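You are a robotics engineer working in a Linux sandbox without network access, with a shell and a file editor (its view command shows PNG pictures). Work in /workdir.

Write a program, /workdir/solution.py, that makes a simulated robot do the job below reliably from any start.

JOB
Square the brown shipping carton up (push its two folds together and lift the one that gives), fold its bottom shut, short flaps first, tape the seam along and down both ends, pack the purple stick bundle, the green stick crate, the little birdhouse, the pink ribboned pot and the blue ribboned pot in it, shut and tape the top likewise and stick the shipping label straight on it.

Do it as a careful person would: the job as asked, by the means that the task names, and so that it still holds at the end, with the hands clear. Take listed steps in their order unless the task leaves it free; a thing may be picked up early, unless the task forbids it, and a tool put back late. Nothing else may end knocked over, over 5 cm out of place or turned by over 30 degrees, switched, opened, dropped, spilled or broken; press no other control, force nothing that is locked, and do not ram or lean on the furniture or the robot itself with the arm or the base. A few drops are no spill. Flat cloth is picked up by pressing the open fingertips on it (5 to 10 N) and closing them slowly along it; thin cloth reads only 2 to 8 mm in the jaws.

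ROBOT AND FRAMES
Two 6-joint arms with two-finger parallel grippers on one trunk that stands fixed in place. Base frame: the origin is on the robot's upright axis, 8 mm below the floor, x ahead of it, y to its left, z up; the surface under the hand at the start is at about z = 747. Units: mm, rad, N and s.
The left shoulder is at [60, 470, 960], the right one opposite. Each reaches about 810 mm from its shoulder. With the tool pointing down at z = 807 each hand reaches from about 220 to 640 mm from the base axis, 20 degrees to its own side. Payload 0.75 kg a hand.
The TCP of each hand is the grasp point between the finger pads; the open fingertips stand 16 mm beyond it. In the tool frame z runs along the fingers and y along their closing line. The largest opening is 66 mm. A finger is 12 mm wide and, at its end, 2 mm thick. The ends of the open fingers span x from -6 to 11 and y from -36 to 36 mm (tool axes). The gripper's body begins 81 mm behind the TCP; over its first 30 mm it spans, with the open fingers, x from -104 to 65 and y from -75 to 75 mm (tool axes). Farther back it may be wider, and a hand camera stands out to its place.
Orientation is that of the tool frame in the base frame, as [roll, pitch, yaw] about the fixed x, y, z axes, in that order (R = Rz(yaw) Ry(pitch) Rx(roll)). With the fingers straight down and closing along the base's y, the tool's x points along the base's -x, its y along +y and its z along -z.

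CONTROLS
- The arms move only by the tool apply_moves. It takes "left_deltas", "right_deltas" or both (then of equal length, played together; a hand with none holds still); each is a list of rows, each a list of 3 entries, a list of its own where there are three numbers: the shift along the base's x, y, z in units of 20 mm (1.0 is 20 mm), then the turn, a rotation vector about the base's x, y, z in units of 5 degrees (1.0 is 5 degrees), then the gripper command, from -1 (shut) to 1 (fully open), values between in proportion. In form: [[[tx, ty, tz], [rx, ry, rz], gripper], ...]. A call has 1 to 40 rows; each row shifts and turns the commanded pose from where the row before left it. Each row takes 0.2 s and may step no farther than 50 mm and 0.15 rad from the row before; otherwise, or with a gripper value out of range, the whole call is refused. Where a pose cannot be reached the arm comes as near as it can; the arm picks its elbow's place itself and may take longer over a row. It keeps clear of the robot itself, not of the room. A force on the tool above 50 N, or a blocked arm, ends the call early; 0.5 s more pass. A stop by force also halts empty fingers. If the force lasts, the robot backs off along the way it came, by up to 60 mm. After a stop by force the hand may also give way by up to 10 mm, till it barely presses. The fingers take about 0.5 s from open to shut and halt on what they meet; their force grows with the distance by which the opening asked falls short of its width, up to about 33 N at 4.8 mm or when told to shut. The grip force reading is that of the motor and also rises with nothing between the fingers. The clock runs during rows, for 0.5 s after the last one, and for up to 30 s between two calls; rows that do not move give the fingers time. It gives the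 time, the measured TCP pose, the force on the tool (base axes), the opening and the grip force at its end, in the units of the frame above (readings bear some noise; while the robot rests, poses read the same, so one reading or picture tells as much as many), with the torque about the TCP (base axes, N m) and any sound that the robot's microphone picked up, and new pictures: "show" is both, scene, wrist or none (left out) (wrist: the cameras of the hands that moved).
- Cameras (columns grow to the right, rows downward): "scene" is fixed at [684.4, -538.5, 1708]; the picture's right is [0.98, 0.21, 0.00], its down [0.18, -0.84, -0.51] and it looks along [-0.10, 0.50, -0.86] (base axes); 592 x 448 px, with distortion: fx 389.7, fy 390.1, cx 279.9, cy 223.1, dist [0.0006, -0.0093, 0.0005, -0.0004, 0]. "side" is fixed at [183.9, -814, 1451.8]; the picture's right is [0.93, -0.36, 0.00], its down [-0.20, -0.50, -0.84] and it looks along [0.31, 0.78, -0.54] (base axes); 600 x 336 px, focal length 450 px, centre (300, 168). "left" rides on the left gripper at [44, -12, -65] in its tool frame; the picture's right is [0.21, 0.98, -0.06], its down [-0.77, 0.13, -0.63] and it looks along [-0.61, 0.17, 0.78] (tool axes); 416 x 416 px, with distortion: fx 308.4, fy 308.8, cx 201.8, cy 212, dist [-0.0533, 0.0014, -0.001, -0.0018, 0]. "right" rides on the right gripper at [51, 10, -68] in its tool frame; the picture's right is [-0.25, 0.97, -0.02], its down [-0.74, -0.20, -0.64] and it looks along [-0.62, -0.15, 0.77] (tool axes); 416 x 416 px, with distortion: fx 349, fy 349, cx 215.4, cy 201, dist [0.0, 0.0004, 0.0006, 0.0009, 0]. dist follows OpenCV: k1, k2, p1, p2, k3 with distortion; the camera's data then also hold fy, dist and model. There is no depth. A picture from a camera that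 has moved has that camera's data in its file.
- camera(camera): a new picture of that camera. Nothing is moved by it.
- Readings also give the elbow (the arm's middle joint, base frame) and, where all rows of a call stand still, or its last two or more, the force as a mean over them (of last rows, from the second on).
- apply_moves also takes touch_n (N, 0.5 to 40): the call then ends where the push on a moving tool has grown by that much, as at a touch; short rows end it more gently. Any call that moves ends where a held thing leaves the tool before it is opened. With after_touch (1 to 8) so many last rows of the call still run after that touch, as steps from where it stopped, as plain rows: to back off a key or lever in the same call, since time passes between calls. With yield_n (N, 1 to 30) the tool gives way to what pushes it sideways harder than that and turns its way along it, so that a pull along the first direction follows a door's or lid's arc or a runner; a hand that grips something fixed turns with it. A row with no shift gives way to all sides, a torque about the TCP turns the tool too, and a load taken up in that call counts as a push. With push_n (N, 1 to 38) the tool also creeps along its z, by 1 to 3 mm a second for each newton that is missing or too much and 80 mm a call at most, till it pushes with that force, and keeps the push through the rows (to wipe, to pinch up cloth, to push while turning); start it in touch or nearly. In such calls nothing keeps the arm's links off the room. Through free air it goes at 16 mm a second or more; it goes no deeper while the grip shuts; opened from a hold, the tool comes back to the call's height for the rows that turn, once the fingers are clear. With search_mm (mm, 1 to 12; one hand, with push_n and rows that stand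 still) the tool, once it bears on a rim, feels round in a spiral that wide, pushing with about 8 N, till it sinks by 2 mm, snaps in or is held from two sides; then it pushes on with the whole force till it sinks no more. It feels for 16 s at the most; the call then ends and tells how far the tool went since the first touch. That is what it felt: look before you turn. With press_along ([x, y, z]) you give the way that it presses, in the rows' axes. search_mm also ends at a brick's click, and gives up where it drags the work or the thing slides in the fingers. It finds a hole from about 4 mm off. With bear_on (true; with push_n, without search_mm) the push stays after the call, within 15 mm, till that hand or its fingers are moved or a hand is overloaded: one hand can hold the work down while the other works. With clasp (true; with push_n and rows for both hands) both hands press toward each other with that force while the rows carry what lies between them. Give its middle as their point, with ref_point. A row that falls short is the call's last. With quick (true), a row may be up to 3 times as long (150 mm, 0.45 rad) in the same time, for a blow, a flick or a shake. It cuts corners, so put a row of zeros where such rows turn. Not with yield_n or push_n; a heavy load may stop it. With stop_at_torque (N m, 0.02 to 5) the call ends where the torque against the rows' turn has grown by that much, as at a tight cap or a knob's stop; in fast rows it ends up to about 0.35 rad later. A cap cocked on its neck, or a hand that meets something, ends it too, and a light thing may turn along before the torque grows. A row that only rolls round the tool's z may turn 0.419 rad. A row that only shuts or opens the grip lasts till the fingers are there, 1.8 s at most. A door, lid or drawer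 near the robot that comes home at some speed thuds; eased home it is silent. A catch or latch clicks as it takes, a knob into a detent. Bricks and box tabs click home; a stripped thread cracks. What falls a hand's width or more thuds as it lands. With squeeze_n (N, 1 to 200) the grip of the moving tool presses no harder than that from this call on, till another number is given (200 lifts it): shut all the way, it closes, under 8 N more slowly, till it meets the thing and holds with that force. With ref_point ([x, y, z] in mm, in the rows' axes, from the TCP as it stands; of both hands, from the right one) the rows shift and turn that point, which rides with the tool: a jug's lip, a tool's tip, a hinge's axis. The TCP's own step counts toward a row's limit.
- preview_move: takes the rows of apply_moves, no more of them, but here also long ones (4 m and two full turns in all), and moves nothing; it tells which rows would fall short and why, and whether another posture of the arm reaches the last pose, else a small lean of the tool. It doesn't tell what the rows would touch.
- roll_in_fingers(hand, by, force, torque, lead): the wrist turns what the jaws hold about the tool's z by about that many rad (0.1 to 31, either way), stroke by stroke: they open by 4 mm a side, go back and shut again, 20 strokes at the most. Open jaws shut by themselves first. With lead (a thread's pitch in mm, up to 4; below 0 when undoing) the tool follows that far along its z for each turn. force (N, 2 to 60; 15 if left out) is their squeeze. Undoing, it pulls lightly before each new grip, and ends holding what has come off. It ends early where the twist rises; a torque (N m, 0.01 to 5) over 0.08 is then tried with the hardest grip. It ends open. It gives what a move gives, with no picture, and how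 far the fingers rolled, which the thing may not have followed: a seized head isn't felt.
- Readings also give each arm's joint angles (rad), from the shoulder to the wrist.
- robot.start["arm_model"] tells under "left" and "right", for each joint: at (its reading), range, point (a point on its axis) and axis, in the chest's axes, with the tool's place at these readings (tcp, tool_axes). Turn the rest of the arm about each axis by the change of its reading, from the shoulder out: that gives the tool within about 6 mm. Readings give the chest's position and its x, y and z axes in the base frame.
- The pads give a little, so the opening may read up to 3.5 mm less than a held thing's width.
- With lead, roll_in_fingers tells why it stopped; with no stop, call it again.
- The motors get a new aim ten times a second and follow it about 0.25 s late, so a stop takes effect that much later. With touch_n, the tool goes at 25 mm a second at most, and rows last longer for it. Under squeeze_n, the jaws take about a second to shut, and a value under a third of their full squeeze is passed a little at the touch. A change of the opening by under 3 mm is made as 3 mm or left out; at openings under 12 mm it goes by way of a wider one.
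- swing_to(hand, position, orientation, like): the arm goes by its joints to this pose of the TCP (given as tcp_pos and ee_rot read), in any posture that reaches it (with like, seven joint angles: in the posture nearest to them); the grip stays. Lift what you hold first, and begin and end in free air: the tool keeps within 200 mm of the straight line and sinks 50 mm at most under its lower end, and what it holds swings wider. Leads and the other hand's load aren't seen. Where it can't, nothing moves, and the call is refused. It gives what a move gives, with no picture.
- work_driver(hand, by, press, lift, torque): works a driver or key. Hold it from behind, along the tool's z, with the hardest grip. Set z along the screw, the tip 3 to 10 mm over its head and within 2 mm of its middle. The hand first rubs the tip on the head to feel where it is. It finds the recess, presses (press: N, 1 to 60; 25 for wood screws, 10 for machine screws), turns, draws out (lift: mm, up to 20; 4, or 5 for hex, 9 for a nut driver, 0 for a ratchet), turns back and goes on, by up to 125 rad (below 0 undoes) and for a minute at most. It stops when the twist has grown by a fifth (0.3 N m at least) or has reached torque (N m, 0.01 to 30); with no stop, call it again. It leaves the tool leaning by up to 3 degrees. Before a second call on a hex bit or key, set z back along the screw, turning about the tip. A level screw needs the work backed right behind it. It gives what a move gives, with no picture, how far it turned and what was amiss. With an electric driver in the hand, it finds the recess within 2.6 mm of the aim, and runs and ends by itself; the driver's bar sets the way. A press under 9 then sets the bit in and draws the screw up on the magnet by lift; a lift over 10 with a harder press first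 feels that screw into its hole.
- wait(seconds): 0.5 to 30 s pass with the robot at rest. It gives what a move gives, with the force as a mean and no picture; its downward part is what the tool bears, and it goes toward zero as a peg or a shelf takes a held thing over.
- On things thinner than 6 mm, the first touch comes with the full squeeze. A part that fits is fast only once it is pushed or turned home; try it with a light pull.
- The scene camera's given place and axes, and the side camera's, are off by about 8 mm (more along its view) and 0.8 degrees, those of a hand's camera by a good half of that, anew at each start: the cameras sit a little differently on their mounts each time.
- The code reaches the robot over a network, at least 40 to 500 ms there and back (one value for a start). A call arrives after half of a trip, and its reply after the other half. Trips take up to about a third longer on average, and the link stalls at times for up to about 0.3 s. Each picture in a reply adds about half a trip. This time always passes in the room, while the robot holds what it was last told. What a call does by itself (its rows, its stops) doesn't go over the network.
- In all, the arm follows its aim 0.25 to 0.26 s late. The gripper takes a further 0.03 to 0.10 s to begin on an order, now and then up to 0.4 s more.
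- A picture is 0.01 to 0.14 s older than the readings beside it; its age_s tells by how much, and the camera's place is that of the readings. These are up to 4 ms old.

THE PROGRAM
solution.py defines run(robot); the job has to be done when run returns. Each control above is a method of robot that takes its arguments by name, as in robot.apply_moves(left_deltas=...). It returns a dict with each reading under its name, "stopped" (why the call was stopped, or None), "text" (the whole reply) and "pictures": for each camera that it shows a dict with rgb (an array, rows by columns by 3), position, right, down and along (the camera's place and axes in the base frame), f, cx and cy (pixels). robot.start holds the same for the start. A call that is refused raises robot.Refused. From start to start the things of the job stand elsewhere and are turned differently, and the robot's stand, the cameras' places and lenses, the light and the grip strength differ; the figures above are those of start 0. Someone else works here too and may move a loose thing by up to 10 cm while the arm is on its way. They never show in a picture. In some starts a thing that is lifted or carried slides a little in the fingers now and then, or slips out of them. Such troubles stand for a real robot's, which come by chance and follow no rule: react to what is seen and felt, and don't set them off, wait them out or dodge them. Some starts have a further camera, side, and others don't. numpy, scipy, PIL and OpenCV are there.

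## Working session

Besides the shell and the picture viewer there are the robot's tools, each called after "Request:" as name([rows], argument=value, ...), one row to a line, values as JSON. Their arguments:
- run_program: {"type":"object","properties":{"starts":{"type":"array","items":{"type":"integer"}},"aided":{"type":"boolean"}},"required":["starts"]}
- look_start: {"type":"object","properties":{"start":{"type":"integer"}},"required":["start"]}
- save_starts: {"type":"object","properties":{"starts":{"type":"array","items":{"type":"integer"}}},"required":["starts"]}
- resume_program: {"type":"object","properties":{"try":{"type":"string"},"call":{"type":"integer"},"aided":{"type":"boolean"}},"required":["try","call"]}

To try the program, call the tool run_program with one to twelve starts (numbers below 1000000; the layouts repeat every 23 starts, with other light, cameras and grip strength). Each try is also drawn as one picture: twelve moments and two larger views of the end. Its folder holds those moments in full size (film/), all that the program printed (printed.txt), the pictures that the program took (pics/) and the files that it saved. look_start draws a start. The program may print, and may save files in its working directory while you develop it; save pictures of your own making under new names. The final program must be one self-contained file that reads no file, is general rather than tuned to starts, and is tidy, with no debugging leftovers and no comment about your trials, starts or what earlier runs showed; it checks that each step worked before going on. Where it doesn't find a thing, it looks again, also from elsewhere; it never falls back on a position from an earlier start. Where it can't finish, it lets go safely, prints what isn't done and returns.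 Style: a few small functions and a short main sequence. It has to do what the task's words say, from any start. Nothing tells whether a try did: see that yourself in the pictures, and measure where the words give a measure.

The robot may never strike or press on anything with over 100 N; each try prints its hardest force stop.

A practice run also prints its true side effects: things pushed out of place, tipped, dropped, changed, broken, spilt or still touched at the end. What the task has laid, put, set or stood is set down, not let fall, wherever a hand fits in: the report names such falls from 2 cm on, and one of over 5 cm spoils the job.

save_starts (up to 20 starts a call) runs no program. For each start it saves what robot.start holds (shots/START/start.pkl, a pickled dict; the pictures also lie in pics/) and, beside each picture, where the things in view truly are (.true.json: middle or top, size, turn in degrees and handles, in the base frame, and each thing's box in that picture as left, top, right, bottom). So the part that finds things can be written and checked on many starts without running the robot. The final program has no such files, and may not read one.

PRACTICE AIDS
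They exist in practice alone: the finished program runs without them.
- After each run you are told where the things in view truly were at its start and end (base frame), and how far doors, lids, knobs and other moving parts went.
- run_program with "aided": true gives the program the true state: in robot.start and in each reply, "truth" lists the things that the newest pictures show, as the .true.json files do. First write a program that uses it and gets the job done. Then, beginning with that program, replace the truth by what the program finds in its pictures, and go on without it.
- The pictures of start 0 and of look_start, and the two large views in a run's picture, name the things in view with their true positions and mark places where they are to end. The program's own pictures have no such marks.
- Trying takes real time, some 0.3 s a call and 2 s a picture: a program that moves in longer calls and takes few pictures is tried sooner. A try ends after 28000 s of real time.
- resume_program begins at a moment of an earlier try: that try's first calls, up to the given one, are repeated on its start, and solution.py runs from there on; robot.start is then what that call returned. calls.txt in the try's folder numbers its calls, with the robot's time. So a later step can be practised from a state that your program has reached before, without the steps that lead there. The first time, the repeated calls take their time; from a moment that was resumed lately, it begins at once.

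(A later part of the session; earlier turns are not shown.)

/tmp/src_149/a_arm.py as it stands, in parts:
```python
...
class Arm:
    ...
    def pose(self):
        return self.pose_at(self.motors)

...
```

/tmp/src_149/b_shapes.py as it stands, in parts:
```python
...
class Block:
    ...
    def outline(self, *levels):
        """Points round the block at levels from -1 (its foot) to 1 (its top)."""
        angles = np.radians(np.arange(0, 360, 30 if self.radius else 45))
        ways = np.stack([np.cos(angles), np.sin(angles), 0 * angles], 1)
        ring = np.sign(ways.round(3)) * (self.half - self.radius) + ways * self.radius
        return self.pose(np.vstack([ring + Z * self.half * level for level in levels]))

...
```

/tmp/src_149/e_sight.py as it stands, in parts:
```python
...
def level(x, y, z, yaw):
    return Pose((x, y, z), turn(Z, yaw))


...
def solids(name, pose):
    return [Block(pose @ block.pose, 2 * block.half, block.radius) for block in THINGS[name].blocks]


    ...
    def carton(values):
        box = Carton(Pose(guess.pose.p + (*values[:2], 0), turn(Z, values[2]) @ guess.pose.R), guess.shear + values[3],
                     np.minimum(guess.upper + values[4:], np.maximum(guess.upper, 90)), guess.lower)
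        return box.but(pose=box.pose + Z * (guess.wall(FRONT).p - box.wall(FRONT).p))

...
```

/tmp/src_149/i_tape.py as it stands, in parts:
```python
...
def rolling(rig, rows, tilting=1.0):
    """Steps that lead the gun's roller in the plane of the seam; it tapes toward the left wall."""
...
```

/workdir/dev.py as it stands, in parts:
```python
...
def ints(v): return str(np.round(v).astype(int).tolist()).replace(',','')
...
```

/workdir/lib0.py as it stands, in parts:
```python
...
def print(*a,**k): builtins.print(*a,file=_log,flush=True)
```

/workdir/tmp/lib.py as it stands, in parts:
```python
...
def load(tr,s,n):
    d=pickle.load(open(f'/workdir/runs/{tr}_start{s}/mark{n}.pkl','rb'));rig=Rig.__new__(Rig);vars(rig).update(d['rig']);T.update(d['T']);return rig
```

```bash
cd /workdir && cat src/e_sight.py; cat dev.py | head -150; cat res.py tmp/lib.py whole.py
```

```text
# ---------------------------------------------------------------- finding things

# Colours by the logarithms of red and of blue over green.
COLOURS = {"grey": (0, 0), "table": (-0.22, 0.13), "pale": (0.05, -0.15), "brown": (0.2, -0.3),
           "purple": (0.6, 0.75), "green": (-0.42, -0.7), "pink": (0.95, 0.47), "blue": (-0.75, 0.58), "red": (0.78, -0.05)}
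SHADES = [*COLOURS, "white", "dark"]
CARDBOARD = "brown or pale, maybe purple green pink blue"


def balance(camera, views):
    """Takes a camera's grey from its own fingers, the only part of its pictures that is always dark."""
    pictures = np.array([view.rgb for view in views if view.camera is camera])
    brightest = pictures.max((0, 3))
    fingers = ndimage.binary_erosion(brightest < cv2.threshold(brightest, 0, 1, cv2.THRESH_OTSU)[0], iterations=5)
    camera.grey = pictures[:, fingers].mean((0, 1))


@lru_cache(64)
def classified(view):
    """Each pixel's place in the list of shades; the camera's own fingers count as dark."""
    rgb = (cv2.GaussianBlur(view.rgb, (0, 0), 0.6) / view.camera.grey + 0.03).astype(np.float32)
    tint = np.log(rgb[..., ::2] / rgb[..., 1:2])
    nearest = np.argmin([((tint - colour) ** 2).sum(-1) for colour in COLOURS.values()], 0)
    dark = ndimage.binary_opening((nearest == 0) & (rgb[..., 1] < 1.9), iterations=2)
    white = cv2.morphologyEx(np.uint8((nearest <= 1) & (rgb[..., 0] > 2.6)), cv2.MORPH_CLOSE, np.ones((7, 7)))
    tool = view.camera.arm.pose_at(view.motors)
    fingers = silhouette(view, [tool(finger_points(view.opening, side)[:30]) for side in (1, -1)])
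    return np.select([fingers > 0, white > 0, dark], [SHADES.index(shade) for shade in ("dark", "white", "dark")], nearest)


@lru_cache(64)
def evidence(view, colour):
    """From 1 where a pixel has one of these colours to -1 where not; the dark robot may hide anything."""
    sure = colour.partition("maybe")[0]
    votes = np.float32([1 if shade in sure else 0 if shade in colour + "dark" else -1 for shade in SHADES])
    return cv2.GaussianBlur(votes[classified(view)], (0, 0), 1.2)


def silhouette(view, parts):
    canvas = np.zeros(view.rgb.shape[:2], np.uint8)
    for part in parts:
        corners = (np.clip(view.project(part), -3000, 3000) * 16).astype(np.int32)
        cv2.fillConvexPoly(canvas, cv2.convexHull(corners), 1, shift=4)
    return canvas


def support(views, colour, parts):
    """How many pixels speak for a body of these convex parts, less those that speak against it."""
    masks = [silhouette(view, parts) for view in views]
    return sum(cv2.mean(evidence(view, colour), mask)[0] * cv2.countNonZero(mask) for view, mask in zip(views, masks))


def likeness(views, colour, parts):
    """From 0 to 1: how well a body's outline fits the patch of its colour."""
    hits, misses = 0, 30
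    for view in views:
        votes, inside = evidence(view, colour), silhouette(view, parts)
        around = cv2.dilate(inside, np.ones((21, 21))) > inside
        hits += votes[inside > 0].clip(0).sum()
        misses += votes[around].clip(0).sum() - votes[inside > 0].clip(None, 0).sum()
    return hits / (hits + misses)


def climb(score, start, steps, rounds=(1, -0.5, 0.3)):
    """The best values near the start; those with no step stay."""
    values, steps = np.array(start, float), np.diag(steps)[np.flatnonzero(steps)]
    for size in rounds:
        simplex = np.eye(len(steps) + 1)[:, 1:] * size
        values = values + minimize(lambda x: -score(values + x @ steps), simplex[0], method="Nelder-Mead",
                                   options=dict(initial_simplex=simplex, xatol=abs(size) / 8, fatol=np.inf)).x @ steps
    return values


def level(x, y, z, yaw):
    return Pose((x, y, z), turn(Z, yaw))


def chart(views, colour, height):
    """Spots 5 mm apart on a level, and the mean evidence of a colour at each."""
    spots = grid(np.arange(100, 900, 5), np.arange(-700, 700, 5), (height,)).reshape(160, 280, 3)
    total, weights = np.zeros((160, 280)), 0.05
    for view in views:
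        votes = view.sample(evidence(view, colour), spots)
        steepness = ((view.pose.p[2] - height) / np.linalg.norm(view.pose.p - spots, axis=-1)) ** 4
        total, weights = total + votes * steepness, weights + np.abs(votes) * steepness
    return spots, total / weights


def showing(views, point, most=8):
    """The views that show a point best."""
    return sorted(views, key=lambda view: (np.abs(view.project(point) / view.camera.size - 0.5).max() > 0.5,
                                           unit(point - view.pose.p)[2]))[:most]


def disc(x, y, z, radius):
    return Block(Pose((x, y, z)), (2 * radius, 2 * radius, 0), radius).outline(0)


def upright(*size, radius=0):
    return [Block(Pose(Z * size[2] / 2), size, radius)]


# A thing's telling colour and the convex parts that have it, the turn that leaves them alike, its solid shape,
# the least and most width in the fingers, the height of its frame above the table, and its weight.
Thing = namedtuple("Thing", "colour parts symmetry blocks widths height kg", defaults=(None, 0, 0.03))
THINGS = {
    "flat carton": Thing("brown or pale",
                         [np.vstack([grid(span, (cut - 289.5, -50), (1, 13)), grid(span, (119.5 - cut,), (1, 7))])
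                          for span, cut in (((-47, 47), 0), ((-134, 134), 4))], 180,
                         [Block(Pose((0, -85, 6)), (272, 412, 12))]),
    "tape gun": Thing("red or pink", [disc(36, 8.5, 24, 37.4), grid((-151, -25), (-28, -8), (-12, 12))], 360,
                      [Block(Pose((36, 8.5, 0)), (110, 110, 56), 55), Block(Pose((-88, -18, 0)), (126, 24, 30)),
                       Block(level(112, -33, 0, -32), (92, 36, 56), 12)], (16, 28), 29, 0.3),
    "label": Thing("white, maybe pale", [grid((-56, 56), (-37, 37), (0,))], 180,
                   [Block(Pose((10, 0, -38)), (130, 110, 76))], (-1, 6), 75),
    "purple stick bundle": Thing("purple", [grid((13 * end, 55 * end), (-15, 15), (1, 23)) for end in (1, -1)], 180,
                                 upright(112, 30, 24), (20, 42)),
    "green stick crate": Thing("green", [grid((x, 36), (y, 22), (4, 31)) * (end, end, 1) for x, y in ((-36, 13), (27, -22))
                                         for end in (1, -1)], 180, upright(74, 48, 32), (40, 54)),
    "little birdhouse": Thing("green", [np.vstack([grid((0,), (-23, 23), (62,)), grid((x,), (-23, 23), (42,))])
                                        for x in (-23, 23)], 180, upright(50, 48, 62), (30, 56)),
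    "pink ribboned pot": Thing("pink", [disc(0, 0, 57, 21)], 1, upright(50, 50, 61, radius=24), (40, 55)),
    "blue ribboned pot": Thing("blue", [disc(0, 0, 57, 21)], 1, upright(50, 50, 61, radius=24), (40, 55))}


# Where the carton is worked on; there the arms have the reach and the strength for it.
Places = namedtuple("Places", "upturned lying upright")


def solids(name, pose):
    return [Block(pose @ block.pose, 2 * block.half, block.radius) for block in THINGS[name].blocks]


def fit_thing(views, name, starts, climbing=0):
    """The pose of a thing near one of these that suits the views best, how well it fits and how plainly they show it."""
    def score(values):
        return support(seen, colour, [level(*values)(part) for part in parts])

    colour, parts, symmetry = THINGS[name][:3]
    middle = np.mean(parts[0], 0)
    seen = showing(views, starts[0](middle))
    rough = max((climb(score, (*start.p, start.yaw), (8, 8, 0, 12), [2]) for start in starts), key=score)
    *place, yaw = climb(score, rough, (4, 4, climbing, 3))
    pose = level(*place, yaw - symmetry * np.round((yaw - starts[0].yaw) / symmetry))
    shown = sum(np.abs(view.sample(evidence(view, colour), pose([(parts[0] + middle) / 2]))).mean() for view in seen)
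    return pose, likeness(seen, colour, [pose(part) for part in parts]), min(shown, 1)


def locate(views, name, guess, region, climbing=0):
    """The pose of a thing within a region, level with a guess and turned like it, and how well it fits there."""
    colour, parts, symmetry = THINGS[name][:3]
    middle = np.mean(parts[0], 0)
    spots, votes = chart(views, colour, guess(middle)[2])
    blur = np.ptp(np.vstack(parts)[:, :2], axis=0).min() / 15
    heat = ndimage.gaussian_filter(votes.clip(0), blur) - ndimage.gaussian_filter(votes.clip(0), 2 * blur)
    heat *= region.distance(spots) < 0
    peaks = (heat == ndimage.maximum_filter(heat, 7)) & (heat > max(0.5 * heat.max(), 0.05))
    groups = [[placed(middle, spot, turn(Z, yaw)) for yaw in guess.yaw + np.arange(0, symmetry, 36)]
              for spot in spots[peaks][np.argsort(-heat[peaks])[:4]]]
    found = [fit_thing(views, name, starts, climbing) for starts in [[guess]] + groups if views]
    return max((one for one in found if region.distance(one[0].p) < 0), key=lambda one: one[1] * one[2], default=(guess, 0))[:2]


def remember(rig, name, pose):
    rig.things[name], rig.room[name] = pose, solids(name, pose)
    return pose


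def overlook(rig, arm, target, bearing=0):
    """A list with a view of a target from above, from the arm's side or so many degrees round from there."""
    toward = turn(Z, -arm.side * bearing) @ unit((arm.mount - target) * (X + Y))
    return look(rig, arm, target, [target + toward * out + Z * up for out, up in ((110, 330), (190, 280), (260, 230))])


def glance(views, name, last):
    """The pose of a thing that has hardly moved, and how well it fits; a low view tells little of how far off a good is."""
    pose, fit, _ = fit_thing(views, name, [last], 2 * (name == "label"))
    ahead = unit(last(THINGS[name].parts[0]).mean(0) - views[0].pose.p) * (X + Y) * (name in GOODS)
    return pose + ahead * (ahead @ (last.p - pose.p)), fit * (apart(pose, last) < 15)


def see(rig, name, views=()):
    """Finds a thing anew and notes its place; unless these views show it where it was, further ones are taken."""
    last, views = rig.things[name], list(views)
    if views:
        pose, fit = glance(views, name, last);seen_log(rig,name,pose,fit)
        if fit > 0.62:
            return remember(rig, name, pose)
    arm = min(rig.arms, key=lambda arm: (bool(arm.held) or arm.force.any(), np.linalg.norm(arm.mount - last.p)))
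    for bearing in (0, 50, -50):
        views += overlook(rig, arm, last.p, bearing)
        pose, fit = locate(views, name, last, Block(last, (400, 400, 400), 200));seen_log(rig,name,pose,fit,'+')
        if fit > 0.62:
            return remember(rig, name, pose)
    raise Trouble(f"the {name} is not to be seen")


def strays(rig, views):
    """The goods whose colour these views show where there should be none of them."""
    def astray(view, colour):
        known = silhouette(view, [block.outline(-1, 1) for item in rig.things.items() for block in solids(*item)])
        return (evidence(view, colour)[cv2.dilate(known, np.ones((31, 31))) == 0] > 0.9).sum() > 400

    return [name for name in GOODS if name not in rig.packed and any(astray(view, THINGS[name].colour) for view in views)]


def fit_carton(views, guess, loose):
    """The carton that fits the views best, and how well; `loose` tells if its shear and each upper flap may differ."""
    def carton(values):
        box = Carton(Pose(guess.pose.p + (*values[:2], 0), turn(Z, values[2]) @ guess.pose.R), guess.shear + values[3],
                     np.minimum(guess.upper + values[4:], np.maximum(guess.upper, 90)), guess.lower)
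        return box.but(pose=box.pose + Z * (guess.wall(FRONT).p - box.wall(FRONT).p))

    def score(values):
        return support(views, CARDBOARD, carton(values).panels()) - 0.5 * values[4:] @ values[4:]

    rough = climb(score, np.zeros(8), (10, 10, 5, 6 * loose[0], 0, 0, 0, 0), (2, -1))
    box = carton(climb(score, rough, (3, 3, 1.5, *np.multiply(loose, (2, 8, 8, 8, 8)))))
    return box, likeness(views, CARDBOARD, box.panels())


def view_carton(rig, guess, arms):
    middle = guess.bulk()[0].pose.p
    drops = (40, 0, 80) if min(*guess.upper, *guess.lower) > 75 else (0, 40, 80)
    rig.carton, rig.room["carton"] = guess, guess.bulk()
    return [view for arm, (ahead, aside) in product(arms, ((120, 220), (-80, 250))) for view in look(
        rig, arm, middle, [middle + (ahead - drop, (aside + drop / 2) * arm.side, 300 - drop) for drop in drops])]


def see_carton(rig, guess, arms, loose=(0, 1, 1, 1, 1), others=()):
    """Finds the carton near a guess, or near one of some others, and notes it; returns these hands' views of it."""
    views = view_carton(rig, guess, arms)
    box, fit = max((fit_carton(views, one, loose) for one in (guess, *others)), key=lambda option: option[1]);carton_log(rig,guess,box,fit,views)
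    expect(fit > (0.85 if box.upper.min() < 75 else 0.75), "the carton does not stand as it should")
    rig.carton, rig.room["carton"] = box, box.bulk()
    return views


def reach_carton(rig, ways):
    """Brings hands to the start of their ways and makes sure that the carton is still where it was seen."""
    rig.travel(ways)
    views = [snap(rig, arm) for arm in ways];carton_log(rig,rig.carton,rig.carton,likeness(views, CARDBOARD, rig.carton.panels()),views,'near')
    expect(likeness(views, CARDBOARD, rig.carton.panels()) > 0.6, "the carton is not where it was")


def table_top(views, flat):
    """The space over the table, as a block whose middle lies in the table's surface."""
    spots, votes = chart(views, "table pale brown purple green pink blue red", flat.p[2])
    patches = ndimage.label(ndimage.binary_opening(ndimage.gaussian_filter(votes, 1) > 0, iterations=3))[0]
    bare = (patches == np.bincount(patches[patches > 0]).argmax()) & (chart(views, "table", flat.p[2])[1] > 0)
    middle, size, yaw = cv2.minAreaRect(spots[ndimage.binary_opening(bare, iterations=2)][:, :2].astype(np.float32))
    return Block(level(*middle, flat.p[2], yaw), (*size, 300))


def leaning_board(views, spots, table):
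    """The board with the folding instructions; most of the spots that the views have in common lie on it."""
    def board(values):
        return Block(level(*values) @ Pose((0, 0, 137), turn(Y, 30)), (10, 430, 310))

    def score(values):
        return support(seen, "white grey pale brown", [board(values).outline(-1, -0.3)])

    start = (*np.median(spots[(spots[:, 2] > table + 30) & (spots[:, 0] > 600)], 0)[:2], table, 0)
    seen = showing(views, vec(*start[:3]), 14)
    return board(climb(score, start, (20, 20, 0, 4)))


def take_stock(rig):
    """Calibrates the arms and finds everything on the table."""
    rig.room = {"table": [Block(Pose((500, 0, 735)), (2000, 2000, 200))], "board": [Block(Pose((900, 0, 735)), (520, 2000, 600))]}
    views = survey(rig)
    spots = calibrate(rig.arms, views);keep(rig,views,spots)
    chart_table(rig, views, spots)


def chart_table(rig, views, spots):
    for arm in rig.arms:
        balance(arm.camera, views)
    ahead = Pose((430, 0, 740))
    flat, fit = locate(views, "flat carton", ahead, Block(ahead, (700, 1000, 300)), 4)
    expect(fit > 0.85, "the flat carton is not to be seen")
    rig.table, height = table_top(views, flat), flat.p[2]
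    turrets = [Block(Pose(arm.mount - Z * 50), (190, 190, 180), 95) for arm in rig.arms]
    rig.room = {"table": [Block(Pose((500, 0, height - 50)), (2000, 2000, 100))],
                "stand": [Block(Pose((0, 0, 735)), (360, 1400, 200)), *turrets], "board": [leaning_board(views, spots, height)]}
    for name, thing in THINGS.items():
        pose, fit = locate(views, name, Pose(rig.table.pose.p + Z * thing.height), rig.table);seen_log(rig,name,pose,fit)
        remember(rig, name, pose)
        if fit < 0.7:
            see(rig, name)
    rig.places = Places(level(380, -28, height + FLAP_END, 37), Pose((400, -13, height + HALF_WIDTH + CARD / 2), turn(Y, -90)),
                        level(378, -48, height + LID, 44))
    rig.gun_home = rig.things["tape gun"]
"""practice helpers: loads src/*.py into one namespace, adds logging and truth"""
import sys,glob,pickle,builtins,time,traceback
for _f in sorted(glob.glob('/workdir/src/*.py')): exec(compile(open(_f).read(),_f,'exec'))
np.set_printoptions(precision=1,suppress=True,linewidth=200)
_log=None
def log(*a):
    global _log
    if _log is None: _log=open('log.txt','w')
    builtins.print(*a,file=_log,flush=True)
DOWN=axes(-Z,-X)
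T={}
HALT=[1];KEEP=[1]
class Halt(Exception): pass
def halting(f):
    def g(robot):
        try: f(robot)
        except (Halt,Trouble) as e: log('HALT',repr(e),[l.lineno for l in traceback.extract_tb(e.__traceback__)])
    return g
class Spy:
    def __init__(s,robot): s._r=robot;s.start=robot.start;s.Refused=robot.Refused;s.n=0;s.upd(robot.start);s.last=robot.start
    def upd(s,r):
        for x in r.get('truth') or []: T[x['name'].replace('brown shipping carton ','').replace('brown shipping ','')]=dict(x,n=s.n)
    def __getattr__(s,k):
        def f(**kw):
            try: r=getattr(s._r,k)(**kw)
            except s.Refused as e: log('REFUSED',k,e,np.degrees(kw.get('like',0)),[np.degrees(s.last[a+'_joint angles']) for a in('left','right')],s.last['text'][-600:]);raise
            s.n+=1;s.upd(r)
            if 'clock' in r: s.last=r
            if r.get('stopped'):
                log('!! STOP call',s.n,r['stopped'][:110])
                if HALT and 'force' in r['stopped']: raise Halt()
            for l in r['text'].split('\n'):
                if any(w in l.lower() for w in('sound','heard','thud','click','micro','short','reach')): log('  ~',s.n,l[:150])
            if k=='camera' and KEEP: pickle.dump(dict(pic=r['pictures'][kw['camera']],read={a:b for a,b in s.last.items() if a not in('pictures','arm_model','truth')},T=dict(T)),open(f"c{s.n:03d}_{kw['camera']}.pkl",'wb'))
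            return r
        return f
def short(k): return ''.join(w[0] for w in k.split())
def state(rig,tag='',*pics):
    for p in pics: rig.robot.camera(camera=p)
    c=T.get('carton',{});n=rig.robot.n
    log('##',n,tag,[int(x) for x in c.get('centre',[])],c.get('yaw'),c.get('tilt'),'' if c.get('n')==n else '?',' '.join(f"{short(k)}={v['now']:.0f}{'' if v['n']==n else '?'}" for k,v in sorted(T.items(),key=lambda kv:kv[0].split()[1:]+kv[0].split()) if 'now' in v))
def rep(rig,tag='',*arms):
    for a in arms or rig.arms:
        log('  ',rig.robot.n,tag,a.name,a.pose.p,'err',a.pose.p-a.goal.p,'dq',np.degrees(a.motors-a.aim),'w',a.width,'F',rig.robot.last[a.name+'_contact_force'])
CAL={(19,'left'):([.4,-.6,0,-1.8,-1,2.2],[-.7,1.2,-4.3]),(19,'right'):([.2,.4,-.7,-.8,1.1,1.],[1.9,0,-1.0]),(5,'left'):([.7,.4,-.3,-2.2,.9,3],[4.3,2.1,1.7]),(5,'right'):([.2,0,.1,-1.5,3.4,-.4],[11.7,3.3,.4]),(3,'left'):([-1.1,.1,.1,3.7,1.7,-1.2],[7.4,-3.1,.4]),(3,'right'):([1,.2,-.1,-3.1,1.1,-1.3],[4.9,2,1.9])}
def setup(robot,s=None):
    rig=Rig(Spy(robot))
    for a in rig.arms:
        if s is not None: a.offsets=np.radians(CAL[s,a.name][0]);a.base=Pose(a.mount+CAL[s,a.name][1])
        if robot.start[a.name+'_grip_force']>15: a.grip=0
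    return rig
class FakeRobot:
    """kinematics only"""
    class Refused(Exception): pass
    def __init__(s,n):
        import json
        s.start=pickle.load(open(f'/workdir/shots/{n}/start.pkl','rb'));tr=[]
        for f in sorted(glob.glob(f'/workdir/shots/{n}/pics/*.true.json')):
            d=json.load(open(f));tr+=d if isinstance(d,list) else d['things']
        s.start['truth']=tr;s.fake=True
    def __getattr__(s,k):
        return lambda **kw:dict(s.start,stopped=None,text='',truth=[])
def dry(run,n):
    import os;os.makedirs('/tmp/dry',exist_ok=True);os.chdir('/tmp/dry')
    def note(self,reply):
        self.reply=reply
        for a in self.arms: a.motors=a.aim.copy()
        return reply
    def swing(self,arm,aim,command): arm.aim,arm.command,arm.sure=aim,command,True;arm.motors=aim.copy()
    Rig.note=note;Rig.swing=swing
    try: run(FakeRobot(n))
    finally: print(open('log.txt').read())
def qs(rig,tag=''): log('   q',tag,*[np.degrees(a.aim).round() for a in rig.arms])
def thing(k): 
    t=T[k];log('   T',k,t['n'],t['centre'],t.get('yaw'),t.get('tilt'),t.get('handles',''),t.get('foot_top_z'))
PROBE=['side']
def probe(rig,tag=''):
    if isinstance(rig.robot._r,FakeRobot): return qs(rig,tag)
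    if PROBE:
        state(rig,tag,*PROBE);log('      err',*[(a.pose.p-a.goal.p).round() for a in rig.arms],[a.width for a in rig.arms])
def steps(rig,ways,**k):
    for st in zip(*ways.values()): rig.move({a:[s] for a,s in zip(ways,st)},**k);probe(rig)
FLIP=[False]
def mark(rig,tag='',**extra):
    n=rig.robot.n;log('== mark',n,tag)
    pickle.dump(dict(rig={k:v for k,v in vars(rig).items() if k not in('robot','reply')},T=dict(T),extra=extra),open(f'mark{n}.pkl','wb'))
def resume(robot,tr,n,s='*'):
    d=pickle.load(open(glob.glob(f'/workdir/runs/{tr:03d}_start{s}/mark{n}.pkl')[0],'rb'));T.update(d['T'])
    if isinstance(robot,FakeRobot): robot.start['truth']=[]
    rig=Rig.__new__(Rig);vars(rig).update(d['rig']);rig.robot=Spy(robot);rig.robot.n=n;rig.heard=[]
    if rig.table and not hasattr(rig,'places'): height=rig.table.pose.p[2];exec(re.search(r'rig.places = .*\n.*',open('/workdir/src/e_sight.py').read())[0])
    return rig,d['extra']
TN={'flat carton':'carton','tape gun':'red tape gun','label':'shipping label'}
def ints(v): return str(np.round(v).astype(int).tolist()).replace(',','')
def seen_log(rig,name,pose,fit,tag=""):
    t=T.get(TN.get(name,name));e=''
    if t and 'centre' in t:
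        if name=='flat carton' and 'gauge' not in T: T['gauge']=dict(g=pose.p-t['centre']+Z*1.8)
        e='err '+ints((pose.p-t['centre']-T['gauge']['g'])[:2+(name=='label')])
    log(rig.robot.n,'saw'+tag,name,ints(pose.p),round(pose.yaw),'%.2f'%fit,e)
def carton_log(rig,guess,box,fit,views,tag=""):
    n=rig.robot.n;log(n,"near %.2f"%fit) if tag else log(n,'box',ints(box.pose.p),'moved',ints((box.pose.p-guess.pose.p)[:2]),'%.0f'%(box.pose@guess.pose.inv).yaw,'shear %.0f'%box.shear,ints(box.upper),'%.2f'%fit,len(views))
    if 'gauge' in T and views and not tag:
        W=[t['centre']+T['gauge']['g'] for k,t in T.items() if (k=='carton' or k.endswith('wall')) and t['n']>n-12]
        log('     true',*[f"{short(k)}={v['now']:.0f}" for k,v in sorted(T.items(),key=lambda kv:kv[0].split()[1:]+['blfr'.find(kv[0][0])*'x']) if 'now' in v and abs(v['now'])>1.5 and short(k) not in('lw','rw')],'walls off',*[ints(min((box.wall(i).p-w for i in range(4)),key=np.linalg.norm)) for w in W])
    ims=[]
    for v in views:
        im=v.rgb.copy();cv2.drawContours(im,cv2.findContours(silhouette(v,box.panels()),cv2.RETR_LIST,cv2.CHAIN_APPROX_NONE)[0],-1,(0,255,0),1);ims.append(im)
    if ims: cv2.imwrite(f'box{n:04d}.jpg',np.hstack(ims)[...,::-1]);pickle.dump((views,guess,box),open(f'box{n:04d}.pkl','wb'))
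def keep(rig,V,spots): pickle.dump(dict(V=V,T=T,arms=rig.arms,spots=spots),open('survey.pkl','wb'))
def fake(rig): return isinstance(rig.robot._r,FakeRobot)
def gun_in_hand(rig):
    if fake(rig) or 'gauge' not in T: return
    rig.robot.camera(camera='right');g=T['red tape gun'];P=(rig.right.pose@GUN_GRIP.inv).inv;c,h=P(np.array([g['centre'],g['handles'][0]])+T['gauge']['g']);d=c-h
    log('      gun',g['n']==rig.robot.n,'centre',ints(c),'dip %.0f swing %.0f'%(np.degrees(np.arctan2(d[2],d[0])),np.degrees(np.arctan2(d[1],d[0]))-10.4))
def stowed_log(rig,arm,name):
    if fake(rig) or 'gauge' not in T: return
    rig.robot.camera(camera=arm.name);t=T[name];log('   stowed',t['n']==rig.robot.n,ints(t['centre']+T['gauge']['g']-rig.things[name].p),'tilt',t.get('tilt'))
def job(rig,first=0,last=99):
    for k,(what,step) in list(enumerate(JOB))[first:last]:
        t=time.time();persist(rig,step,rig.arms);mark(rig,f'{k} {what} %.0fs clock %.0f'%(time.time()-t,rig.robot.last['clock']))
def blind():
    """dry runs: kinematics only, things are where they are thought to be"""
    g=globals()
    def note(self,reply):
        self.reply=reply
        for a in self.arms: a.motors=a.aim.copy();a.width=a.grip or 21
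        self.heard=['rip']
        return reply
    def swing(self,arm,aim,command): arm.aim,arm.command,arm.sure=aim,command,True;arm.motors=aim.copy()
    Rig.note=note;Rig.swing=swing;g['snap']=lambda rig,arm:None;g['probe']=lambda *a:0;g['see']=lambda rig,name,views=():rig.things[name]
    g['fit_carton']=lambda v,b,l:(b,1);g['glance']=lambda v,n,l:(l,1);g['fit_thing']=lambda v,n,s:(s[0],1,1);g['locate']=lambda v,n,s,r:(s,1);g['seen_log']=lambda *a:0;g['carton_log']=lambda rig,a,b,f,v,t=0:t or len(v) in(2,4) or log('   views',len(v));g['likeness']=lambda *a:1;g['strays']=lambda *a:[];g['sight_gun']=lambda rig:setattr(rig.right,'contact',GUN_GRIP.inv(ROLLER));g['tape_tints']=lambda *a:np.ones(3)
    for k in THINGS: THINGS[k]=THINGS[k]._replace(widths=(-1,99))
def trouble_log(rig):
    e=sys.exc_info()[1];TROUBLES.append(e)
    log('TROUBLE',e,[l.name+str(l.lineno) for l in traceback.extract_tb(e.__traceback__)][1:]);rig.robot.camera(camera='scene');mark(rig,'trouble')
    if len(TROUBLES)>MOST[0]: raise Halt()
TROUBLES=[];MOST=[5]
View.opening=66
def stepwise():
    """braced moves step by step with forces logged"""
    g=globals();old=g['braced']
    def braced(rig,arm,way,*a,**pace):
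        for step in steps_of(way):
            old(rig,arm,step,*a,**pace);probe(rig);log('      err F',*[ints(rig.robot.last[a.name+'_contact_force']) for a in rig.arms])
    g['braced']=braced
def dump(rig,x): pickle.dump(x,open(f'dump{rig.robot.n}.pkl','wb'))

def centred_log(rig,arm,name):
    if fake(rig): return
"""res.py TRY START MARK 'code' : writes a solution.py that resumes"""
import sys
t,s,n,code=sys.argv[1:5]
open('/workdir/solution.py','w').write(f'''import sys; sys.path.insert(0,'/workdir')
from dev import *
import dev
KEEP.clear();PROBE[:]=[]
@halting
def run(robot):
    rig=resume(robot,{t},{n},{s})[0]
'''+''.join('    '+l+'\n' for l in code.split('\n')))
import sys; sys.path.insert(0,'/workdir')
from dev import *
import dev,os
def load(tr,s,n):
    d=pickle.load(open(f'/workdir/runs/{tr}_start{s}/mark{n}.pkl','rb'));rig=Rig.__new__(Rig);vars(rig).update(d['rig']);T.update(d['T']);return rig
import sys; sys.path.insert(0,'/workdir')
from dev import *
KEEP.clear();HALT.clear();PROBE[:]=[]
@halting
def run(robot):
    job(setup(robot))
```

```bash
cd /workdir && sed -n 150,260p dev.py; cat ed.py tmp/q2.py an25.py both.sh tw.sh; cat src/j_pack.py src/k_label.py
```

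```text
    if fake(rig): return
    e=(arm.pose.p-arm.goal.p)@arm.pose.R
    if name not in GOODS: return log('   lag',e)
    pose,fit,_=fit_thing([View(arm.camera, rig.robot.camera(camera=arm.name)["pictures"][arm.name])],name,[rig.things[name]]);log('   lag',e,'centred %.1f'%arm.pose.inv(pose.p)[1])
SETTLE=[]
def settle_log(rig,off,k):
    if k==0: SETTLE.clear()
    a=off[0];SETTLE.append(ints(np.degrees(a.motors-a.aim)[:5]*10))
    if k==3 and np.linalg.norm(a.pose.p-a.goal.p)>3: log('   unsettled',rig.robot.n,a.name,ints(a.pose.p-a.goal.p),*SETTLE)
def tape_watch():
    """logs the true carton and roller after each braced step with the gun"""
    g=globals();old=g['braced']
    def braced(rig,arm,way,*a,**pace):
        if arm.held!='tape gun': return old(rig,arm,way,*a,**pace)
        for step in steps_of(way):
            old(rig,arm,step,*a,**pace);rig.robot.camera(camera='scene');B=rig.carton.pose.inv;G=T['gauge']['g'];c=T['carton'];u=T['red tape gun']
            P=(rig.right.pose@GUN_GRIP.inv).inv;cc,h=P(np.array([u['centre'],u['handles'][0]])+G);d=cc-h
            log('     w',rig.robot.n,'roller',ints(B(arm.pose(arm.contact))-Z*LID),'gun',ints(cc),'dip %.0f sw %.0f'%(np.degrees(np.arctan2(d[2],d[0])),np.degrees(np.arctan2(d[1],d[0]))-10.4),
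                'W',arm.width,rig.robot.last['right_grip_force'],'true',ints(B((P.inv)(cc+turn(Z,np.degrees(np.arctan2(d[1],d[0]))-10.4)@turn(Y,-np.degrees(np.arctan2(d[2],d[0])))@ROLLER))-Z*LID))
    g['braced']=braced

def gun_views():
    g=globals();old=g['braced'];oh=g['hoist'];D=[]
    def shot(rig):
        v=snap(rig,rig.right);G=T['gauge']['g'];u=T['red tape gun'];cc,h=(rig.right.pose@GUN_GRIP.inv).inv(np.array([u['centre'],u['handles'][0]])+G);d=cc-h
        D.append((v,cc,np.degrees(np.arctan2(d[2],d[0])),np.degrees(np.arctan2(d[1],d[0]))-10.4,rig.right.width));pickle.dump(D,open('gunviews.pkl','wb'))
    def braced(rig,arm,way,*a,**pace):
        old(rig,arm,way,*a,**pace)
        if arm.held=='tape gun': shot(rig)
    def hoist(rig,arm):
        shot(rig);oh(rig,arm);shot(rig)
    g['braced']=braced;g['hoist']=hoist
def box_watch():
    """true carton after each step of go/braced"""
    g=globals();old=Rig.move
    def move(rig,ways,*a,**k):
        for st in zip(*map(steps_of,ways.values())):
            old(rig,dict(zip(ways,st)),*a,**k);rig.robot.camera(camera='scene');c=T['carton'];yaw=c['yaw']+90
            p=np.array(c['centre'])+T['gauge']['g'];P=rig.carton.pose;yaw=(yaw-P.yaw+90)%180-90
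            q=P.inv(p);q=q-np.sign(q[0])*turn(Z,yaw)@X*HALF_WIDTH;n=rig.robot.n
            log('  b',n,ints(q[:2]),'%.0f'%yaw,' '.join(f"{short(k)}={v['now']:.0f}" for k,v in sorted(T.items()) if 'now' in v and 'flap' in k and v['n']==n and ('top' in k)==bool(rig.packed)),'|',*[ints((a.pose.p-a.goal.p)@P.R) for a in rig.arms],rig.left.width)
    Rig.move=move
def true_gun(rig):
    u=T['red tape gun'];G=rig.right.pose@GUN_GRIP.inv;cc,h=G.inv(np.array([u['centre'],u['handles'][0]])+T['gauge']['g']);d=cc-h
    return G@Pose(cc,turn(Z,np.degrees(np.arctan2(d[1],d[0]))-10.4)@turn(Y,-np.degrees(np.arctan2(d[2],d[0]))))
LEFTS=[]
def left_shot(rig,v=None):
    if fake(rig) or 'gauge' not in T: return
    v=v or snap(rig,rig.left);rig.robot.camera(camera='right');LEFTS.append((v,rig.carton,rig.right.pose@GUN_GRIP.inv,true_gun(rig)));pickle.dump(LEFTS,open('lefts.pkl','wb'))
    log('   true roller',ints(rig.carton.pose.inv(true_gun(rig)(ROLLER))-Z*LID))
def force_watch(when=lambda rig:True):
    old=Rig.play
    def play(self,tracks):
        try: old(self,tracks)
        finally:
            if when(self): l=self.robot.last;log('   P',self.robot.n,*[f"{ints(np.degrees(a.motors))} e{ints(a.pose.p-a.goal.p)} F{ints(l[a.name+'_contact_force'])} w{a.width:.0f} |" for a in self.arms],'gap %.0f'%(Cloud(self.left.body(self.left.motors,self.left.width)).distance(self.right.body(self.right.motors,self.right.width)).min()+20))
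    Rig.play=play
import glob
def sub(p,*pairs):
    p=(glob.glob('/workdir/src/'+p+'*') or ['/workdir/'+p])[0];s=open(p).read()
    for a,b in zip(pairs[::2],pairs[1::2]):
        assert s.count(a)==1,(p,a,s.count(a));s=s.replace(a,b)
    open(p,'w').write(s)
def put(p,name,text):
    """replaces a top-level def"""
    import re
    p=(glob.glob('/workdir/src/'+p+'*') or ['/workdir/'+p])[0];s=open(p).read()
    m=re.search(r'^def '+name+r'\(.*?(?=\n+\S|\n*\Z)',s,re.S|re.M);assert m,name
    s=s[:m.start()]+text.strip('\n')+s[m.end():] if text else s[:m.start()].rstrip('\n')+s[m.end():]
    open(p,'w').write(s)
import sys; sys.path.insert(0,'/workdir')
from dev import *
import dev,os
for tr in sys.argv[1:]:
  for d in sorted(glob.glob(f'/workdir/runs/{tr}_start*')):
    L=open(d+'/log.txt').read();out=[]
    for k in ('4 shutting','7 shutting'):
        m=re.search(r'== mark (\d+) '+k,L)
        if not m: continue
        dd=pickle.load(open(f'{d}/mark{m[1]}.pkl','rb'));rig=Rig.__new__(Rig);vars(rig).update(dd['rig']);r=rig.right
        r.held='tape gun';r.hold=GUN_GRIP;r.cargo=np.vstack([b.outline(-1,1) for b in solids('tape gun',GUN_GRIP.inv)]);r.grip=0;r.width=22;rig.room.pop('tape gun')
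        rows=r.trace([along_wall(rig, UP_FIRST_END), rolling(rig, ONTO_LID + TO_LAST_END), along_wall(rig, DOWN_LAST_END)])[1]
        w=along_wall(rig, DOWN_LAST_END);G=[rig.carton.pose.inv@s.to@GUN_GRIP.inv for s in w]
        out.append(f"{ints(rig.carton.pose.p)} {rig.carton.pose.yaw:.0f} elbow {np.degrees(min(q[2] for q,_ in rows)):.0f} tilts {[round(np.degrees(np.arctan2(-g.R[1,0],-g.R[2,0]))) for g in G]}")
    print(os.path.basename(d),*out,sep=' | ')
from an21 import *
blind()
for s in sys.argv[1:]:
    rig=stocked(s);rig.heard=[];rig.bound_for=None;height=rig.table.pose.p[2];exec(re.search(r'rig.places = .*\n.*',open('/workdir/src/e_sight.py').read())[0]);rig.gun_home=rig.things['tape gun']
    o=[];dev.log=lambda *a:o.append(' '.join(map(str,a))) if not {'grip','flap','topple','   roller','   pinch','   end','tints','   miss','   closer 1.00','   peeled','   on lid'}&set(map(str,a[:2])) else 0
    dev.break_open=lambda rig,flat,h:rig.both(squeezing(flat,BREAKING)) or True
    LL=iter([None,dev.Pose(R=turn(Z,134))]);dev.label_on_lid=lambda rig:next(LL)
    def prep(rig):
        g=make_room(rig);sv=dev.overlook;dev.overlook=lambda *a:(remember(rig,'flat carton',g),sv(*a))[1];slide_flat(rig,g);dev.overlook=sv
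    for what,step in JOB[1:int(os.environ.get('N',99))]:
        t=time.time()
        try: step(rig);time.time()-t>8 and o.append('<%s %.0f>'%(step.__name__,time.time()-t))
        except Trouble as e: o.append('TROUBLE %s %s'%(e,[l.name+str(l.lineno) for l in traceback.extract_tb(e.__traceback__)][1:]));break
    print(s,'; '.join(o).replace('   views ','v').replace(' ribboned','').replace(' stick',''),flush=True)
export OMP_NUM_THREADS=1; (python3 $1 ${2:-0 1 2 3 4 5} > tmp/o1 2>&1 &  python3 $1 ${3:-6 7 8 9 10 11} > tmp/o2 2>&1; wait); cat tmp/o1 tmp/o2
grep -E ' w [0-9]|heard|tints|STOP|TROUBLE|grip tape' runs/$1_start*/log.txt | sed -E 's/ +~ [0-9]+ heard://; s/ +w [0-9]+ roller//; s/ gun \[[^]]*\]//' | sed -E ':a;/^ (rip|snap)[^[]*$/{N;s/\n//;ba}' | cut -c1-170


# ---------------------------------------------------------------- packing

Berth = namedtuple("Berth", "arm tilt pose room points")
FLOOR = -RIM + CARD / 2


def berths(rig, box, name, gone):
    """Where in the carton a good could be set down, by which arm and with which tilt of the hand."""
    block, found = THINGS[name].blocks[0], []
    spots = grid(np.linspace(-48, 48, 9), np.linspace(-84, 84, 15), (FLOOR,))
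    lining = box.but(pose=Pose()).lining()
    for arm, tilt in product(rig.arms, TILTS):
        leeway = access(rig, arm, name, rig.things[name], tilt, rig.blocks(arm, (name, "other arm", *gone))) + 7
        grip = holding(name, tilt)
        shape = np.vstack([block.outline(-0.5), grip(hand_points(2 * block.half[1] + 12))])
        lowest = shape[np.argsort(shape[:, 2])[:70]]
        for R in [turn(Z, yaw) for yaw in range(0, 360, 15)] if leeway > 2 else ():
            wrists = box.pose(spots + R @ grip(-Z * HAND)) + Z * 100 - arm.mount
            room = np.minimum((REACH - np.linalg.norm(wrists, axis=1)) * 0.7, leeway)
            room = np.minimum(room, clearance(spots[:, None] + shape @ R.T, lining))
            found += [Berth(arm, tilt, Pose(spots[k], R), room[k], spots[k] + lowest @ R.T)
                      for k in np.flatnonzero(room > 2)]
    return found


def lowering(box, name, berth):
    """The way of a hand down into the carton with a good."""
    down = box.pose @ berth.pose @ holding(name, berth.tilt)
    return [down + Z * 185 + 40 * unit((berth.arm.mount - down.p) * (X + Y)), down + Z * 100, down]


def arranged(box, options, placed_last, gap, chance):
    """A berth for each good in turn such that all keep this gap, or None."""
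    left = {}
    for name, spots in options.items():
        room = clearance(np.array([spot.points for spot in spots]), placed_last) if placed_last else [gap] * len(spots)
        left[name] = [spot for spot, space in zip(spots, room) if min(space, spot.room) >= gap]
        if not left[name]:
            return None
    if not left:
        return {}
    name = next(iter(left))
    spots = left.pop(name)
    for k in chance.permutation(len(spots))[:3 + len(left)]:
        rest = arranged(box, left, solids(name, spots[k].pose), gap, chance)
        if rest is not None and spots[k].arm.trace(lowering(box, name, spots[k]))[0] > 0:
            return {name: spots[k], **rest}
    return None


def stowage(rig, box):
    """The roomiest berths for the goods on the table, beside those that are packed."""
    names = [name for name in GOODS if name not in rig.packed]
    options = {name: berths(rig, box, name, names[:k]) for k, name in enumerate(names)}
    packed = [block for item in rig.packed.items() for block in solids(*item)]
    for gap in np.arange(12, 1, -0.5) if all(options.values()) else ():
        plan = arranged(box, options, packed, gap, np.random.default_rng(int(2 * gap)))
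        if plan is not None:
            log('stowage',gap,*[f'{b.arm.name[0]}{b.tilt}{ints([*b.pose.p[:2],b.pose.yaw])}{b.arm.trace(lowering(box,n,b))[0]:.2f}' for n,b in plan.items()])
            return plan
    raise Trouble("the goods find no room in the carton")


def stow(rig, name, berth):
    arm = berth.arm
    pick_up(rig, arm, name, holds(name, berth.tilt))
    hoist(rig, arm)
    above, mouth, down = lowering(rig.carton, name, berth)
    rig.travel({arm: [above, mouth, down]})
    clear = arm.aim
    rig.go(arm, mouth)
    rig.settle(arm)
    rig.go(arm, down + Z * 15, speed=80)
    rig.packed[name] = rig.carton.pose.inv @ lower(rig, arm, down, 12)
    rig.go(arm, mouth, clear, speed=80);stowed_log(rig,arm,name)


def spread_flaps(rig):
    """Bends the flaps outward, out of the hands' way."""
    for sides, slants in (((LEFT, RIGHT), SLANTS), ((BACK, FRONT), (38, 45))):
        if rig.carton.upper[list(sides)].max() > SPREAD + 15:
            bend_flaps(rig, sides, spreading, slants, SPREAD)


def pack(rig):
    spread_flaps(rig)
    for name in GOODS:
        if name not in rig.packed:
            see(rig, name)
    for name, berth in stowage(rig, rig.carton).items():
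        park(rig, rig.other(berth.arm))
        stow(rig, name, berth)
        see_carton(rig, rig.carton, rig.arms)


# ---------------------------------------------------------------- the label

PEELING = [(-5, 0, 8), (-20, 0, 20), (-45, 0, 40), (-70, 0, 120)]
LAYING = [(14, 0, 90), (14, 0, 55), (7, 0, 35), (3, 0, 20), (1, 0, 7)]
LEAVING = [(-28, 0, 12), (-28, 0, 60)]


def label_spot(rig):
    return rig.carton.pose @ level(-44, 0, LID, 90)


def label_hold(pitch, skew):
    """A hand that pinches the label's free end, about its middle; x leads to the other end."""
    return placed(TIP, vec(-39, 0, (pitch - 20) / 8), turn(Y, pitch) @ turn(Z, skew) @ axes(X, x=Y))


def dab(rig, spot, along, slants):
    """Presses the left fingertips on the label; returns the way off it."""
    way = rig.choose(rig.left, (pressing(spot(X * along), 40, 8, spot.yaw, *style) for style in product(slants, ROLLS)),
                     ("carton", "other arm"))
    rig.travel({rig.left: way})
    rig.go(rig.left, way[0], speed=50)
    return way[1]


def laying(spot, hold):
    """The ways to a spot and off it of a hand with this hold on the label; it comes in flat."""
    flat = label_hold(20, np.degrees(np.arcsin(hold.R[1, 2])))
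    return [[spot @ (flat + shift) for shift in shifts] for shifts in (LAYING, LEAVING)]


def peel_label(rig):
    right = rig.right
    grips = [label_hold(*style) for style in product((20, 27, 33, 38), (-12, -25))]
    pick_up(rig, right, "label", grips, PEELING)
    feeder = remember(rig, "label", rig.things["label"])
    right.cargo = right.hold.inv(grid((-39, 56), (-38, 38), (-40, 10)))
    rig.go(right, [right.goal + feeder.R @ shift for shift in PEELING], speed=40);log('   peeled',right.width,ints(np.degrees(np.arcsin(right.hold.R[1:,2]))))


def lay_label(rig):
    """Lays the label along the front flap with the right hand and presses it down with the left; returns its pose."""
    left, right = rig.arms
    park(rig, left)
    peel_label(rig)
    spot = label_spot(rig)
    lay, leave = laying(spot, right.hold)
    rig.travel({right: [lay, leave]})
    rig.go(right, lay, speed=40);probe(rig,'laid')
    right.unload()
    rig.go(left, dab(rig, spot, 38, (30, 15)))
    lift = dab(rig, spot, 3, (30, 15))
    rig.go(right, Step(right.goal + Z * 3, 9), None, None, leave, speed=30)
    park(rig, right)
    rig.go(left, lift)
    return spot


def label_on_lid(rig):
    """The pose in which the label is seen on the front flap, or None."""
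    flap = label_spot(rig)
    label, fit = locate(view_carton(rig, rig.carton, rig.arms), "label", flap, Block(flap, (240, 120, 50)));seen_log(rig,'label',label,fit);log('   on lid',ints((flap.inv@label).p),(flap.inv@label).yaw)
    park(rig, *rig.arms)
    return label if fit > 0.6 else None


def stick_label(rig):
    """Sticks the label on, unless it is there, presses its free end down and makes sure that it lies straight."""
    rig.go(rig.left, dab(rig, label_on_lid(rig) or lay_label(rig), -38, (45, 55, 30)))
    label = label_on_lid(rig)
    expect(label, "the label is not on the carton")
    expect(abs((label_spot(rig).inv @ label).yaw) < 10, "the label is not straight")
```

```bash
cd /workdir && diff -r src /tmp/src_149 && echo same; cat > tmp/q3.py <<'EOF'
from lib import *
rig=load(149,102,249);r=rig.right
r.held='tape gun';r.hold=GUN_GRIP;r.cargo=np.vstack([b.outline(-1,1) for b in solids('tape gun',GUN_GRIP.inv)]);r.grip=0;r.width=22
z=rig.carton.pose.p[2]
print(ints(rig.carton.pose.p),rig.carton.pose.yaw)
for (x,y,yaw) in [(380,-28,37),(380,-28,41),(390,-20,36),(390,-20,40),(395,-35,50),(380,-15,34)]:
    rig.carton=rig.carton.but(pose=level(x,y,z,yaw))
    rows=TO_LAST_END+[(148,-9,60),(148,-9,68),(148,-9,78),(136,-9,68),(136,-9,78),(136,-42,60),(136,-42,68),(136,-42,78)]+TEARING_OFF
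    print(x,y,yaw,[round(np.linalg.norm(s.to(-Z*HAND)-r.mount)) for s in rolling(rig,rows)])
EOF
cd tmp && python3 q3.py
```

```text
same
[373 -48 881] 36.47382696045699
380 -28 37 [429, 499, 521, 543, 546, 556, 565, 546, 555, 533, 543, 554, 534, 515, 522]
380 -28 41 [417, 479, 500, 520, 523, 532, 541, 523, 531, 510, 520, 530, 511, 496, 505]
390 -20 36 [442, 512, 534, 556, 560, 569, 579, 559, 569, 546, 557, 568, 547, 528, 535]
390 -20 40 [429, 493, 513, 534, 537, 545, 554, 536, 545, 523, 533, 544, 525, 509, 517]
395 -35 50 [392, 431, 446, 462, 463, 469, 477, 461, 468, 450, 458, 467, 452, 447, 462]
380 -15 34 [450, 526, 549, 572, 576, 586, 596, 576, 586, 563, 573, 585, 563, 542, 547]
```

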